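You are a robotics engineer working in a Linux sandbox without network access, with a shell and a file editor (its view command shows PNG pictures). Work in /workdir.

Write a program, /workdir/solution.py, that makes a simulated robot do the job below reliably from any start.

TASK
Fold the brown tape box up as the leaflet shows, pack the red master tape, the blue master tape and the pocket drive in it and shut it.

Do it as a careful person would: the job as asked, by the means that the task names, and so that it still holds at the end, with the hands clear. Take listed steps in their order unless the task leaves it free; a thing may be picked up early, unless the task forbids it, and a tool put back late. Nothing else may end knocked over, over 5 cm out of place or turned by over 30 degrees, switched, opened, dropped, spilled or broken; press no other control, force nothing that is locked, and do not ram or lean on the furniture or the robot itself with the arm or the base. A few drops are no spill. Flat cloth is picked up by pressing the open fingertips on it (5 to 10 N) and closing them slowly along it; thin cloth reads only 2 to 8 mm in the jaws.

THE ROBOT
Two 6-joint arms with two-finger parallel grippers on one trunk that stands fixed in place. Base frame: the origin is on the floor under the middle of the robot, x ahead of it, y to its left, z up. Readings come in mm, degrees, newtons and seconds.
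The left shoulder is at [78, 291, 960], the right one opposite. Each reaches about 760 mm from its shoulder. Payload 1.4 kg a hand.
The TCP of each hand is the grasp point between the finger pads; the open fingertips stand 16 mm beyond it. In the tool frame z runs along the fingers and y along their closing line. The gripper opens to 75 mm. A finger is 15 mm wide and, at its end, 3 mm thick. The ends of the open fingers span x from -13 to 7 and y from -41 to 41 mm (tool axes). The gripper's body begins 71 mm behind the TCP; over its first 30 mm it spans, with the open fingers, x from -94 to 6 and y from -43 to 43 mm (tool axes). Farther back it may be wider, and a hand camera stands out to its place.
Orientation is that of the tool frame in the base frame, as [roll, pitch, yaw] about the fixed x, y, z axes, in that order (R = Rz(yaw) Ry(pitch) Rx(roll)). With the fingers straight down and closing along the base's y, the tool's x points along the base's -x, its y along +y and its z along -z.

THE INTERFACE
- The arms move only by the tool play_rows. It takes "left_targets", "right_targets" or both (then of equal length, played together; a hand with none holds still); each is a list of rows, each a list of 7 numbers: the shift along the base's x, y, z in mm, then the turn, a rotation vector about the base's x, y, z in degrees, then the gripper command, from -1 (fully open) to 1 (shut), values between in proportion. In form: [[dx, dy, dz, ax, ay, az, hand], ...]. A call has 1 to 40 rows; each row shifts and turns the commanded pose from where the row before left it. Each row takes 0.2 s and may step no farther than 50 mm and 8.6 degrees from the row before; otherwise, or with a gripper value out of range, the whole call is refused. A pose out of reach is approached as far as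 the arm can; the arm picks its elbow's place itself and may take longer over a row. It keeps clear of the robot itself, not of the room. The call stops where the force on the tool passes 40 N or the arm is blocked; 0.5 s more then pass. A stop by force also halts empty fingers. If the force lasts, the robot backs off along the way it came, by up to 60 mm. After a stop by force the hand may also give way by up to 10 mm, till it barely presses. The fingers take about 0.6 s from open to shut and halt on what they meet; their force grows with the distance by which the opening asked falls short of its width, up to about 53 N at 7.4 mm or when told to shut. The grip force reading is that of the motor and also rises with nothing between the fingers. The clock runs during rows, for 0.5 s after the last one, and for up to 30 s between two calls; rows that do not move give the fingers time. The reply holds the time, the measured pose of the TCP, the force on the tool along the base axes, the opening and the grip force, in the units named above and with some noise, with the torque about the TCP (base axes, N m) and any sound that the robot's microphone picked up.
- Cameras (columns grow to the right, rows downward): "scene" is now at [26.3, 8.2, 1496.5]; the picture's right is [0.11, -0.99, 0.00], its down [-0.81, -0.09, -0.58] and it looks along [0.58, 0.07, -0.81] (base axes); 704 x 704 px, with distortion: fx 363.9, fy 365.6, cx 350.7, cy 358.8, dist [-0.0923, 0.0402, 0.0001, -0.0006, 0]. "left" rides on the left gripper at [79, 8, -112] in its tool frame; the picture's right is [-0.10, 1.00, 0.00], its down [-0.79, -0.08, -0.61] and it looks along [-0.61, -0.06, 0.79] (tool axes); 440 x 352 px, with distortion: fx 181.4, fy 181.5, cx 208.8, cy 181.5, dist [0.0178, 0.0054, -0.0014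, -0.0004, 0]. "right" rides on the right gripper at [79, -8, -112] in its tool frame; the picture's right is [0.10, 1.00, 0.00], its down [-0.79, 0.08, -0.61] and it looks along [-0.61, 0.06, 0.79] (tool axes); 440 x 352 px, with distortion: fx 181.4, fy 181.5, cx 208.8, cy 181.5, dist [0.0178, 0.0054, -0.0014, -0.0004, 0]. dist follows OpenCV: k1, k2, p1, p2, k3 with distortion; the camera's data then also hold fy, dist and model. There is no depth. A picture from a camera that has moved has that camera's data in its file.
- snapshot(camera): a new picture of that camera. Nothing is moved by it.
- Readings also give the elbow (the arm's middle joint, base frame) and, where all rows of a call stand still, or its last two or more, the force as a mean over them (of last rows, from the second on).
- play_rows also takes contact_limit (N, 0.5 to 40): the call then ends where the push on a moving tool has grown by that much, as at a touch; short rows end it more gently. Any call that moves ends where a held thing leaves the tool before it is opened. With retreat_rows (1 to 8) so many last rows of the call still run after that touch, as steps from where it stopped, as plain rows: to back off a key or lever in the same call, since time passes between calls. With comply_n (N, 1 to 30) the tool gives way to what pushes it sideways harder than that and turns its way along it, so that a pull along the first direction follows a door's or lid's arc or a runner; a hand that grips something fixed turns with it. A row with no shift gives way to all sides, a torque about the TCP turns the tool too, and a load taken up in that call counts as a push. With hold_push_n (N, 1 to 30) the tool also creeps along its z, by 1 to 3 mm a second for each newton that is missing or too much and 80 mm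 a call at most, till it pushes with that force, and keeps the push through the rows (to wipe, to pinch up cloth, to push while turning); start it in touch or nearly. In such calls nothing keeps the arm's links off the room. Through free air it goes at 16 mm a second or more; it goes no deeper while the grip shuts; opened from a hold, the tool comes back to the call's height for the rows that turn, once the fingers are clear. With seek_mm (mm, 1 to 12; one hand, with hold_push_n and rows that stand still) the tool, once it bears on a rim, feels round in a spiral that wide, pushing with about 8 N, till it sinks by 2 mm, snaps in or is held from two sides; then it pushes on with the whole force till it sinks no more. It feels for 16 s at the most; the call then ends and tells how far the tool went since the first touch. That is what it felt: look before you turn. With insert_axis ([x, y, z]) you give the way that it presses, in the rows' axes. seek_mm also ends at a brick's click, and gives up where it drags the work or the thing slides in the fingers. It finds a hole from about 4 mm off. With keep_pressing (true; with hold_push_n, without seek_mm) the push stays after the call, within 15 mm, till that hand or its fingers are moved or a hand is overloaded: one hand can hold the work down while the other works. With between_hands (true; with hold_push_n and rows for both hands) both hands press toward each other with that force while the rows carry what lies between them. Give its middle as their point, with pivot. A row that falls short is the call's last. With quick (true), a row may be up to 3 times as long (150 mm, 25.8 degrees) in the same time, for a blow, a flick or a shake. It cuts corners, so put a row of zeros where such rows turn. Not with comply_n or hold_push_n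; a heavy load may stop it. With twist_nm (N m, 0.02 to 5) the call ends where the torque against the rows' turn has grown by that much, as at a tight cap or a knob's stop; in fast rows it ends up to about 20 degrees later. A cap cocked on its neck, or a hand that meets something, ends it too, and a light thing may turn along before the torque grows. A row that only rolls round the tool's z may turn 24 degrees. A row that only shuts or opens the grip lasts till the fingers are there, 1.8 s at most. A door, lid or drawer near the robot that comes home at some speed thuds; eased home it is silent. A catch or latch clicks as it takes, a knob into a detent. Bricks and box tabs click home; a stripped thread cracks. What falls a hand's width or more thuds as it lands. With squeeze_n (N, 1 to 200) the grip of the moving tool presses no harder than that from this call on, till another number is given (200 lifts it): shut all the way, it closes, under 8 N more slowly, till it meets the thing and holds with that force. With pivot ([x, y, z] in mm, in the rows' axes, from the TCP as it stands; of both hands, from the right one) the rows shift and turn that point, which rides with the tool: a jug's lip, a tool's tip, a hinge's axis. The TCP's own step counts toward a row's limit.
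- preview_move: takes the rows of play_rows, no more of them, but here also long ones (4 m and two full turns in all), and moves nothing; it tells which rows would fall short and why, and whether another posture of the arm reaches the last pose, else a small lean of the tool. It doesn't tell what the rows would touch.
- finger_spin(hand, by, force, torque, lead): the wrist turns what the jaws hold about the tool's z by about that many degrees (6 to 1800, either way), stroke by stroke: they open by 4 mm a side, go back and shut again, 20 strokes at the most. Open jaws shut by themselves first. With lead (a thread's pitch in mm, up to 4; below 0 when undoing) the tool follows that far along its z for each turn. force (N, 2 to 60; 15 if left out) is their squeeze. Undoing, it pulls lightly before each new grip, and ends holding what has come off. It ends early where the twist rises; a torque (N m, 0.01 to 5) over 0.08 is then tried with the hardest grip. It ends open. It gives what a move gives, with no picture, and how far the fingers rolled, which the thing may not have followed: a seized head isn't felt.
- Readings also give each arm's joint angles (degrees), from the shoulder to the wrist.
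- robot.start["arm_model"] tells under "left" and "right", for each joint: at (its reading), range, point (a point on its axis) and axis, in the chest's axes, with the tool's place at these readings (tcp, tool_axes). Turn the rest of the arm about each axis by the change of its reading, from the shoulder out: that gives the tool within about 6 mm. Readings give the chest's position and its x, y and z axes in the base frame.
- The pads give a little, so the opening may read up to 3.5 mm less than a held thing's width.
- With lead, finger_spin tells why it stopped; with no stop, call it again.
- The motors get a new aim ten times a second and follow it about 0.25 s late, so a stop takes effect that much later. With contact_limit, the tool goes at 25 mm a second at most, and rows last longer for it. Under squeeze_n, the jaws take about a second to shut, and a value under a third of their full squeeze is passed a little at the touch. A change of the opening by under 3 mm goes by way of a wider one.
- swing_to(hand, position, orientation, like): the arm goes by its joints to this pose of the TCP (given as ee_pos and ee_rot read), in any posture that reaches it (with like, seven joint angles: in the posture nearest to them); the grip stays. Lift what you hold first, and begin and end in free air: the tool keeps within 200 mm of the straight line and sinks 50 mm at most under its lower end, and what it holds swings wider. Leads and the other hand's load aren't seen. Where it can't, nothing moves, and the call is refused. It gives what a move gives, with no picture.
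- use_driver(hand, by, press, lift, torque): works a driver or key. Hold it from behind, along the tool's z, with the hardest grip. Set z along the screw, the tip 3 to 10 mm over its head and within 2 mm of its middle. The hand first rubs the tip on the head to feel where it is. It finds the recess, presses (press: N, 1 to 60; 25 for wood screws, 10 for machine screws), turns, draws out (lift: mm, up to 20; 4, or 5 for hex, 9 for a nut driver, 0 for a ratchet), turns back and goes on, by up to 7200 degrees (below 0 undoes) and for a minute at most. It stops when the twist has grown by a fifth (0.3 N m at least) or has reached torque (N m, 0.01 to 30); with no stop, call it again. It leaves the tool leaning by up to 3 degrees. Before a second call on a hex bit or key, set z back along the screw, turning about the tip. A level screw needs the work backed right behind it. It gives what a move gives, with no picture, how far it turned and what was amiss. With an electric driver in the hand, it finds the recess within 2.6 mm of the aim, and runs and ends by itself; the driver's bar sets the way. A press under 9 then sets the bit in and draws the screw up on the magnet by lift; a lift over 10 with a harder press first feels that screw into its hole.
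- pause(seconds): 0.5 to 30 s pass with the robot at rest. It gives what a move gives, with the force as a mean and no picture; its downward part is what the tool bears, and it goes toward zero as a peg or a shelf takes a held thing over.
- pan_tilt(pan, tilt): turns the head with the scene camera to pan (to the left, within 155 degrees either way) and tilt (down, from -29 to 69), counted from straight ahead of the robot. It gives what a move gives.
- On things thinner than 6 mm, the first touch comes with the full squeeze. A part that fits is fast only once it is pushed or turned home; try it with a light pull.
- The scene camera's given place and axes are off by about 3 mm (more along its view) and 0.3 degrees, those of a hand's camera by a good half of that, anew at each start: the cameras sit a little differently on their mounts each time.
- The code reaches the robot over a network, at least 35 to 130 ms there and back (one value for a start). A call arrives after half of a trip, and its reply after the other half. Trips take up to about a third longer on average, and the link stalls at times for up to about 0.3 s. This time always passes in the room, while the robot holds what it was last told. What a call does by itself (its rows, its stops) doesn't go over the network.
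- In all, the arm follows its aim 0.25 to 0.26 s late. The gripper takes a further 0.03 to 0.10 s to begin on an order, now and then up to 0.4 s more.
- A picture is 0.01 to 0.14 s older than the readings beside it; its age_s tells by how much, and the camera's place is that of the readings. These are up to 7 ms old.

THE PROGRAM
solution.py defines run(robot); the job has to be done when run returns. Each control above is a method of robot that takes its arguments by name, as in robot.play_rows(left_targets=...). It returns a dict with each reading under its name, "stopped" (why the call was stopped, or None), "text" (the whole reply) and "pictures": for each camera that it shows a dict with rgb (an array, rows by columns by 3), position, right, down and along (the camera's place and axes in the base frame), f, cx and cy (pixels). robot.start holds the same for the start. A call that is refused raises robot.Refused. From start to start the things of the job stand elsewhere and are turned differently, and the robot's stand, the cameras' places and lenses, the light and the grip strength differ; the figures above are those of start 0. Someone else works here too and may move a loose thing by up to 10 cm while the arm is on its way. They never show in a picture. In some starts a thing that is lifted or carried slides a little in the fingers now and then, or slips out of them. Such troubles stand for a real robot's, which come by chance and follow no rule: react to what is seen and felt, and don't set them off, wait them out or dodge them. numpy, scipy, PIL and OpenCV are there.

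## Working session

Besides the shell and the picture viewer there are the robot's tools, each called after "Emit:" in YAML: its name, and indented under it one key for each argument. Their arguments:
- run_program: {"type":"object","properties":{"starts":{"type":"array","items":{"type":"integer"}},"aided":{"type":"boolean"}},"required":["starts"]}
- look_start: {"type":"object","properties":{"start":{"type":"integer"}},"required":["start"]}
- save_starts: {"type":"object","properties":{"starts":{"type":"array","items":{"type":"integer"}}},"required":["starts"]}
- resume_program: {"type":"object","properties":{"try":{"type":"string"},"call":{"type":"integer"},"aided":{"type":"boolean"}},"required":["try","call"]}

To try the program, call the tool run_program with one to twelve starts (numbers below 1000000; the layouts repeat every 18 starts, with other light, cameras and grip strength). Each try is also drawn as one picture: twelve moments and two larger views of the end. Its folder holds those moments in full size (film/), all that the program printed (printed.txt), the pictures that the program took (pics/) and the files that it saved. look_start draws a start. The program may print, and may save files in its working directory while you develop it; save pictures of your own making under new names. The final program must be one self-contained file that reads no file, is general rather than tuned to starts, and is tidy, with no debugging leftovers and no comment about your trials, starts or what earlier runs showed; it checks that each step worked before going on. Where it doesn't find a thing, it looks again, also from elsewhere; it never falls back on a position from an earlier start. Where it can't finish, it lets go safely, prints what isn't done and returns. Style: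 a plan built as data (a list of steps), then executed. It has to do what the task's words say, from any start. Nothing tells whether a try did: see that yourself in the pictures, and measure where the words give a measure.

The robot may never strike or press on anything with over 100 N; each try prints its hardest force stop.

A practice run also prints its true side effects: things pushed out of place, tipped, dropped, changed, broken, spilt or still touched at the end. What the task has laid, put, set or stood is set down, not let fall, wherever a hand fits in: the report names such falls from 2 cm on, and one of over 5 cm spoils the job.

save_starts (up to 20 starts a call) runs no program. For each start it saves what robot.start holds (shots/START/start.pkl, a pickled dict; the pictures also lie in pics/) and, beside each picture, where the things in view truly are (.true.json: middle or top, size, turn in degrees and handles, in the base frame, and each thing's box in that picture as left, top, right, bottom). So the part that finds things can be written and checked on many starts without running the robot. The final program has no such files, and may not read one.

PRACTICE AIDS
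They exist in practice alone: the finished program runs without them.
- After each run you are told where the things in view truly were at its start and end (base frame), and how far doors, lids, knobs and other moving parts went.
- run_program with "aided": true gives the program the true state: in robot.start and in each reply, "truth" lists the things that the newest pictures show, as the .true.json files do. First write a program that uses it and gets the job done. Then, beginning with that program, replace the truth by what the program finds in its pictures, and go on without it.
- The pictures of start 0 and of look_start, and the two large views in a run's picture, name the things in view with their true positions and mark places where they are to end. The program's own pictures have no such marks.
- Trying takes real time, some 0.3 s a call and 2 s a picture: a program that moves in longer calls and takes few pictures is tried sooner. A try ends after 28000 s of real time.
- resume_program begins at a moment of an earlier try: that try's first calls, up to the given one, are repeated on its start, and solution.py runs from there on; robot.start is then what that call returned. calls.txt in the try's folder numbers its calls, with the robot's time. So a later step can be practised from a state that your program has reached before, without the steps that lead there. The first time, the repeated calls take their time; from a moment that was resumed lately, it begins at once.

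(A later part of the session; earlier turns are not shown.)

```bash
cd /workdir; wc -l src/*.py; cat dev/mk.sh; cat src/p1_core.py src/p2_rig.py
```

```text
   194 src/p1_core.py
   259 src/p2_rig.py
    92 src/p3_box.py
   434 src/p4_eyes.py
   175 src/p5_job.py
   412 src/p6_fold.py
   160 src/p7_items.py
   112 src/p8_lid.py
    51 src/p9_plan.py
    72 src/zz_dev.py
  1961 total
#!/bin/bash
# mk.sh 'python overrides'
cd /workdir/src; cat p[0-9]*.py zz_dev.py > ../solution.py; echo "$1" >> ../solution.py; python3 -m py_compile ../solution.py
import contextlib
import copy
import re

import numpy as np
import cv2
from scipy.ndimage import map_coordinates
from scipy.spatial import ConvexHull
from scipy.spatial.transform import Rotation

X, Y, Z = np.eye(3)
HANDS = ("left", "right")


def vec(*values):
    return np.array(values, float)


def unit(v):
    v = np.asarray(v, float)
    return v / (np.linalg.norm(v) + 1e-12)


def turn(rotvec):
    """Rotation matrix of a rotation vector in degrees."""
    return cv2.Rodrigues(np.radians(np.asarray(rotvec, float)))[0]


def turn_of(matrix):
    """Rotation vector, in degrees, of a rotation matrix."""
    return Rotation.from_matrix(matrix).as_rotvec(degrees=True)


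def rx(a):
    return turn(X * a)


def ry(a):
    return turn(Y * a)


def rz(a):
    return turn(Z * a)


def sind(a):
    return np.sin(np.radians(a))


def cosd(a):
    return np.cos(np.radians(a))


def atan2d(y, x):
    return np.degrees(np.arctan2(y, x))


def wrap(a, period=360.0):
    return (a + period / 2) % period - period / 2


DOWN = np.diag([-1.0, 1.0, -1.0])


# ---------------------------------------------------------------- arm kinematics

SHOULDER_OUT, UPPER_ARM, FOREARM, ELBOW_BEND, WRIST = 20.0, 264.0, 252.2, 13.76, 74.0
TCP_FROM_WRIST = vec(44.0, 0, 166.3)
JOINT_LOW = vec(-100, -60, 24, -84.5, 6, -114.5)
JOINT_HIGH = vec(100, 112, 168, 84.5, 174, 114.5)


def side_of(hand):
    return 1.0 if hand == "left" else -1.0


def shoulder(hand):
    return vec(60, 300 * side_of(hand), 960)


def forward(hand, q):
    """TCP, tool axes, and a point and the axis of each joint."""
    s = side_of(hand)
    plane = rz(-s * q[0])
    p2 = shoulder(hand) + plane @ X * SHOULDER_OUT
    along = lambda a: plane @ vec(sind(a), 0, cosd(a))
    p3 = p2 + UPPER_ARM * along(q[1])
    p4 = p3 + FOREARM * along(q[1] + q[2] - ELBOW_BEND)
    pitch = q[1] + q[2] + q[3]
    p5 = p4 + WRIST * along(pitch)
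    wrist = plane @ ry(pitch)
    R = wrist @ rx(s * (90 - q[4])) @ rz(-s * q[5])
    axes = [-s * Z, plane @ Y, plane @ Y, plane @ Y, -s * wrist @ X, -s * R @ Z]
    return p5 + R @ TCP_FROM_WRIST, R, np.array([shoulder(hand), p2, p3, p4, p5, p5]), np.array(axes)


def inverse(hand, p, R):
    """Joint angles for a pose, and by how much (mm or degrees) the pose is beyond the limits."""
    s = side_of(hand)
    w = p - R @ TCP_FROM_WRIST - shoulder(hand)
    azimuth = atan2d(w[1], w[0])
    local = rz(-azimuth) @ R
    pitch = atan2d(local[0, 2], local[2, 2]) % 360
    lean = -np.degrees(np.arcsin(np.clip(local[1, 2], -1, 1)))
    roll = atan2d(local[1, 0], local[1, 1])
    r = np.hypot(w[0], w[1]) - SHOULDER_OUT - WRIST * sind(pitch)
    h = w[2] - WRIST * cosd(pitch)
    d = np.hypot(r, h)
    bend = np.degrees(np.arccos(np.clip((d * d - UPPER_ARM ** 2 - FOREARM ** 2) / (2 * UPPER_ARM * FOREARM), -1, 1)))
    q2 = atan2d(r, h) - atan2d(FOREARM * sind(bend), UPPER_ARM + FOREARM * cosd(bend))
    q3 = bend + ELBOW_BEND
    q = vec(-s * azimuth, q2, q3, wrap(pitch - q2 - q3), 90 - s * lean, -s * roll)
    excess = max(np.max(JOINT_LOW - q), np.max(q - JOINT_HIGH)) + max(0.0, d - UPPER_ARM - FOREARM)
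    return q, excess


def nearest_joints(hand, p, R, point):
    """Joint angles that put a point of the tool at p; its orientation gives way at the limits."""
    q, excess = inverse(hand, p - R @ point, R)
    if excess <= 0:
        return q
    q = np.clip(q, JOINT_LOW, JOINT_HIGH)
    for _ in range(25):
        tcp, now, at, axes = forward(hand, q)
        here = tcp + now @ point
        error = np.r_[p - here, 0.25 * turn_of(R @ now.T)]
        J = np.vstack([np.radians(np.cross(axes, here - at)).T, 0.25 * axes.T])
        free = np.ones(6, bool)
        for _ in range(3):
            step = np.linalg.solve((J * free).T @ (J * free) + 0.02 * np.eye(6), (J * free).T @ error)
            free &= ~(((q <= JOINT_LOW) & (step < 0)) | ((q >= JOINT_HIGH) & (step > 0)))
        step *= free * min(1.0, 10 / (np.abs(step).max() + 1e-9))
        q = np.clip(q + step, JOINT_LOW, JOINT_HIGH)
        if np.abs(step).max() < 0.02:
            break
    return q


def weight_torques(hand, q):
    """Torque of the arm's own weight, in N m, about its three pitch joints."""
    tcp, R, at, axes = forward(hand, q)
    centres = np.array([(at[1] + at[2]) / 2, (at[2] + at[3]) / 2, at[4], tcp + R @ vec(-40, 0, -100)])
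    weights = 9.81e-3 * vec(1.2, 0.9, 0.7, 0.9)
    outward = np.cross(axes[1], Z)
    return vec(*[weights[j:] @ ((centres[j:] - at[j + 1]) @ outward) for j in range(3)])


def bent(hand, q, errors):
    """True joint angles for read ones; errors holds six offsets and three compliances."""
    sag = np.zeros(6)
    sag[1:4] = errors[6:9] * weight_torques(hand, q)
    return q + errors[:6] + sag


def true_pose(hand, q, errors):
    tcp, R, _, _ = forward(hand, bent(hand, q, errors))
    return tcp + errors[9:12], R


def joints_for(hand, p, R, point, errors):
    """Read joint angles at which a point of the tool is truly at p."""
    q = np.clip(inverse(hand, p - R @ point, R)[0], JOINT_LOW, JOINT_HIGH)
    for _ in range(2):
        tcp, axes, _, _ = forward(hand, q)
        true_tcp, true_axes = true_pose(hand, q, errors)
        shift = true_tcp + true_axes @ point - tcp - axes @ point
        q = nearest_joints(hand, p - shift, axes @ true_axes.T @ R, point)
    return q


class Frame:
    """An origin and axes in the base frame."""

    def __init__(self, origin, axes):
        self.origin, self.axes = np.asarray(origin, float), axes

    def at(self, x, y, z=0.0):
        return self.origin + self.axes @ vec(x, y, z)

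    def local(self, points):
        return (points - self.origin) @ self.axes

    def world(self, points):
        return points @ self.axes.T + self.origin

    def seen_from(self, other):
        return Frame(other.local(self.origin), other.axes.T @ self.axes)

    def nudged(self, change):
        """Shifted and turned along its own axes."""
        return Frame(self.at(*change[:3]), self.axes @ turn(change[3:6]))

    def child(self, x, y, yaw):
        return Frame(self.at(x, y), self.axes @ rz(yaw))


# ---------------------------------------------------------------- moving the arms

TABLE = 750.0
OPEN = 75.0
TIP = vec(0, 0, 16)
COMPLIANCE = vec(0.72, 0.72, 0.72, 5.7, 5.7, 5.7)       # degrees per N m
STICTION = vec(0.22, 0.33, 0.33, 0.22, 0.28, 0.3)       # degrees that a joint trails its order
FARTHEST = 96.0                                         # mm that an order may lie beyond the hand
NEAREST = 239.0                                         # the least x to which a low hand is ordered
PARKED = {"left": vec(190, 440, 990), "right": vec(190, -440, 990)}


class Trouble(Exception):
    """A step did not go as planned."""


class Stopped(Trouble):
    """A move ended early; the hands have let go and backed off."""


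def fingertip(side, opening):
    """The inner edge of one fingertip in the tool frame; side is the sign of its y."""
    return vec(0, side * opening / 2, 16)


class Goal:
    """Where a point of the tool is to be, the opening ordered, and the forces to exert.

    The joints are soft, so a force is exerted by ordering them beyond the pose by what it bends them.
    loads lists pairs of a point of the tool and a force along the base axes.
    """

    def __init__(self, place, axes, opening, point=TIP, loads=(), pace=25.0, rows=1):
        self.place, self.axes, self.opening, self.point = np.asarray(place, float), axes, opening, point
        self.force = sum((np.asarray(f, float) for _, f in loads), np.zeros(3))
        self.torque = sum((np.cross(axes @ (at - point), f) for at, f in loads), np.zeros(3))
        self.pace, self.rows = pace, rows

    def but(self, **changes):
        other = copy.copy(self)
        other.__dict__.update(changes)
        return other

    def about(self, point):
        """The same goal, told for another point of the tool."""
        shift = self.axes @ (point - self.point)
        return self.but(place=self.place + shift, point=point, torque=self.torque - np.cross(shift, self.force))

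    def eased(self, rows=3):
        return self.but(force=np.zeros(3), torque=np.zeros(3), rows=rows)

    def toward(self, other, share):
        mixed = {name: getattr(self, name) + share * (getattr(other, name) - getattr(self, name))
                 for name in ("place", "opening", "point", "force", "torque")}
        return other.but(axes=turn(share * turn_of(other.axes @ self.axes.T)) @ self.axes, **mixed)


def bending(hand, q, goal):
    """By how much a goal's loads bend the joints at the angles q."""
    tcp, R, at, axes = forward(hand, q)
    bend = COMPLIANCE * (np.cross(axes, tcp + R @ goal.point - at) @ goal.force + axes @ goal.torque) / 1000
    return bend * min(1.0, FARTHEST / (np.linalg.norm(forward(hand, q + bend)[0] - tcp) + 1e-9))


class Rig:
    """Moves the hands to true poses, given the errors of the arms' readings."""

    def __init__(self, robot):
        self.robot = robot
        self.reading, self.carrying, self.clicks, self.adrift = robot.start, None, 0, set()
        self.errors = {hand: np.zeros(12) for hand in HANDS}
        self.ordered, self.wanted, self.drift, self.offset, self.goal = {}, {}, {}, {}, {}
        for hand in HANDS:
            self.restart(hand, min(OPEN, self.width(hand)))

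    def restart(self, hand, opening):
        """Takes the measured pose for the ordered one."""
        self.ordered[hand] = self.wanted[hand] = self.joints(hand)
        self.drift[hand], self.offset[hand] = np.zeros((2, 6))
        self.goal[hand] = Goal(self.where(hand), self.pose(hand)[1], opening)

    def joints(self, hand):
        return np.array(self.reading[hand + "_joint angles"])[[0, 1, 3, 4, 5, 6]]

    def width(self, hand):
        return self.reading[hand + "_grip_width"]

    def laden(self, hand):
        return bool(self.carrying) and hand == "right"

    def force(self, hand):
        return np.array(self.reading[hand + "_contact_force"])

    def pose(self, hand):
        return true_pose(hand, self.joints(hand), self.errors[hand])

    def where(self, hand, point=TIP):
        tcp, axes = self.pose(hand)
        return tcp + axes @ point

    def joints_at(self, hand, goal):
        return joints_for(hand, goal.place, goal.axes, goal.point, self.errors[hand])

    def reaches(self, hand, goal, elbow=0.0):
        """Whether the arm can take a goal's pose with room left in its joints, and more of it in the elbow."""
        q = self.joints_at(hand, goal)
        return bool(np.all(q > JOINT_LOW + 1) and np.all(q < JOINT_HIGH - 1) and q[2] > JOINT_LOW[2] + elbow)

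    def exerts(self, hand, goal):
        """Whether the arm can also be ordered as far beyond a goal as its loads ask, clear of the robot's body."""
        q = self.joints_at(hand, goal)
        order = q + bending(hand, q, goal)
        return (self.reaches(hand, goal, 10) and bool(np.all(order > JOINT_LOW - 2) and np.all(order < JOINT_HIGH + 2))
                and forward(hand, order)[0][0] > NEAREST)

    def order_for(self, hand, goal):
        """The joint angles to order for a goal, allowing for its loads and for friction."""
        q = self.joints_at(hand, goal)
        self.drift[hand] = np.clip(self.drift[hand] + (q - self.wanted[hand]) / 0.6, -1, 1)
        self.wanted[hand] = q
        order = q + bending(hand, q, goal) + STICTION * self.drift[hand] + self.offset[hand]
        return np.clip(order, JOINT_LOW - 0.3, JOINT_HIGH + 0.3)

    def line(self, hand, goals):
        """Goals, one a row, along straight lines through the given ones."""
        steps, last = [], self.goal[hand]
        for goal in goals:
            if np.abs(goal.point - last.point)[[0, 2]].max() > 0.1:
                last = last.about(goal.point)
            turned = np.linalg.norm(turn_of(goal.axes @ last.axes.T))
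            moved = np.linalg.norm(goal.place - last.place)
            count = int(np.ceil(max(goal.rows, moved / goal.pace, turned / min(7.0, goal.pace / 2.5)) - 1e-6))
            steps += [last.toward(goal, i / count) for i in range(1, count + 1)]
            last = goal
        return steps

    def swing(self, hand, goal, height):
        """Goals that rise to a height over the table, turn the wrist the way that it can, and sink to a goal."""
        start = self.goal[hand].eased(1).about(goal.point)
        ends = [g.but(place=vec(*g.place[:2], max(g.place[2], TABLE + height)), pace=40.0) for g in (start, goal)]
        first, last = (self.joints_at(hand, g) for g in ends)
        count = int(np.ceil(max(1, np.linalg.norm(ends[1].place - ends[0].place) / 40, np.abs(last - first)[3:].max() / 7)))
        across = [ends[0].toward(ends[1], i / count).but(
            axes=true_pose(hand, first + (last - first) * i / count, self.errors[hand])[1], pace=45.0, rows=1)
            for i in range(1, count + 1)]
        return ends[:1] * int(ends[0].place[2] > start.place[2] + 1) + across + [goal]

    def orders_for(self, steps):
        """For each row that takes the hands through their steps together: its step, and each hand's joint angles and opening."""
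        rows = []
        for i in range(max(map(len, steps.values()))):
            before, parts = dict(self.ordered), 1
            for hand in steps:
                self.goal[hand] = steps[hand][min(i, len(steps[hand]) - 1)]
                self.ordered[hand] = self.order_for(hand, self.goal[hand])
                (a, A), (b, B) = (forward(hand, q[hand])[:2] for q in (before, self.ordered))
                parts = max(parts, int(np.ceil(max(np.linalg.norm(b - a) / 48, np.linalg.norm(turn_of(B @ A.T)) / 8.3))))
            rows += [(i, {hand: (before[hand] + (self.ordered[hand] - before[hand]) * part / parts, self.goal[hand].opening)
                          for hand in steps}) for part in range(1, parts + 1)]
        return rows

    def play(self, steps, squeeze):
        """Plays steps; after an early end it gives the reason and the steps that are left."""
        poses = {hand: forward(hand, self.ordered[hand])[:2] for hand in steps}
        rows = self.orders_for(steps)
        for first in range(0, len(rows), 40):
            chunk, options = rows[first:first + 40], {} if squeeze is None else {"squeeze_n": squeeze}
            for _, orders in chunk:
                for hand, (q, opening) in orders.items():
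                    (a, A), (b, B) = poses[hand], forward(hand, q)[:2]
                    grip, poses[hand] = np.clip(1 - 2 * opening / OPEN, -1, 1), (b, B)
                    options.setdefault(hand + "_targets", []).append(np.r_[b - a, turn_of(B @ A.T), grip].tolist())
            self.reading = self.robot.play_rows(**options)
            self.clicks += str(self.reading.get("heard")).count("click")
            why = self.reading["stopped"] or next((text for key, text in self.reading.items() if "reach" in key and text), None)
            if why:
                self.adrift.update(HANDS)
                number = re.search(r"row (\d+)", str(why))
                step, orders = chunk[min(int(number[1]), len(chunk)) - 1 if number else 0]
                self.ordered.update({hand: self.joints(hand) for hand in HANDS} if self.reading["stopped"] else
                                    {hand: q for hand, (q, _) in orders.items()})
                return str(why), {hand: steps.get(hand, [])[step:] or [self.goal[hand]] for hand in HANDS}
        return None, None

    def move(self, squeeze=None, **ways):
        """Takes the hands through their lists of goals, together.

        Card that leaves the jaws is no reason to stop, and a hand that presses on something is meant to be blocked.
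        """
        steps = {hand: self.line(hand, goals) for hand, goals in ways.items()}
        for _ in range(4):
            why, steps = self.play(steps, squeeze)
            if not why:
                return
            pressing = any(np.linalg.norm(left[0].force) > 8 for left in steps.values())
            say('  (%s)' % why[30:60].strip())  # DEV
            if "blocked" in why and pressing:
                if max(map(len, steps.values())) == 1:
                    return
            elif self.carrying or "left the tool" not in why:
                break
        self.back_off()
        raise Stopped("a move was stopped: " + why)

    def back_off(self):
        """Lets go of the box, about the lower fingertip, draws the hands back and orders their poses anew."""
        for hand in HANDS:
            if self.where(hand)[2] < TABLE + 62:
                axes, width, wide = self.pose(hand)[1], self.width(hand), self.width(hand) > 11
                lower, opening = -np.sign(axes[2, 1]), OPEN if wide else 26
                here = Goal(self.where(hand, fingertip(lower, width)), axes, 0 if self.laden(hand) else width, fingertip(lower, width))
                loose = here if self.laden(hand) else here.but(opening=opening, point=fingertip(lower, opening))
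                back = loose.but(place=here.place + 66 * (Z if wide else unit(Z - 2 * axes[:, 2])), pace=14.0)
                self.goal[hand] = here
                self.play({hand: self.line(hand, [loose.but(rows=5), back, back.but(rows=2)])}, 200)
        for hand in HANDS:
            tcp, axes, _, _ = forward(hand, np.clip(self.joints(hand), JOINT_LOW + 3, JOINT_HIGH - 3))
            self.anchor(hand, inverse(hand, vec(max(tcp[0], NEAREST + 6), tcp[1], tcp[2] + 8), axes)[0])
            ordered = self.ordered[hand]
            self.restart(hand, self.goal[hand].opening)
            self.ordered[hand] = ordered
        if self.width("right") < 30:
            self.carrying = None

    def anchor(self, hand, q):
        """Orders joint angles outright: rows only shift the order, and an early end leaves that uncertain."""
        tcp, axes, _, _ = forward(hand, q)
        try:
            self.reading = self.robot.swing_to(hand=hand, position=tcp.tolist(), like=np.insert(q, 2, 0).tolist(),
                                               orientation=Rotation.from_matrix(axes).as_euler("xyz", degrees=True).tolist())
        except self.robot.Refused:
            say('  anchor refused', hand)  # DEV
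            return
        self.ordered[hand] = q
        self.adrift.discard(hand)

    def go(self, hand, *goals, squeeze=None):
        self.move(squeeze, **{hand: goals})

    def aim(self, hand, *goals, squeeze=None):
        """Goes through goals in free air, then adds to the coming orders what the joints trail by."""
        self.go(hand, *goals, squeeze=squeeze)
        say('  aim', hand[0], (self.goal[hand].place - self.where(hand, self.goal[hand].point)).round()) if AIMS else 0  # DEV
        self.offset[hand] = np.clip(self.offset[hand] + self.wanted[hand] - self.joints(hand), -1.2, 1.2)

    def travel(self, height=90.0, **goals):
        self.offset.update({hand: np.zeros(6) for hand in goals})
        self.move(200, **{hand: self.swing(hand, goal, height) for hand, goal in goals.items()})
        for hand in goals:
            if hand in self.adrift and not self.laden(hand):
                self.anchor(hand, np.clip(self.ordered[hand], JOINT_LOW + 1, JOINT_HIGH - 1))

    def wait(self, seconds):
        self.reading = self.robot.pause(seconds=seconds)

    def park(self, *hands):
        self.travel(130.0, **{hand: Goal(PARKED[hand], DOWN, 0 if self.laden(hand) else OPEN) for hand in hands})
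```

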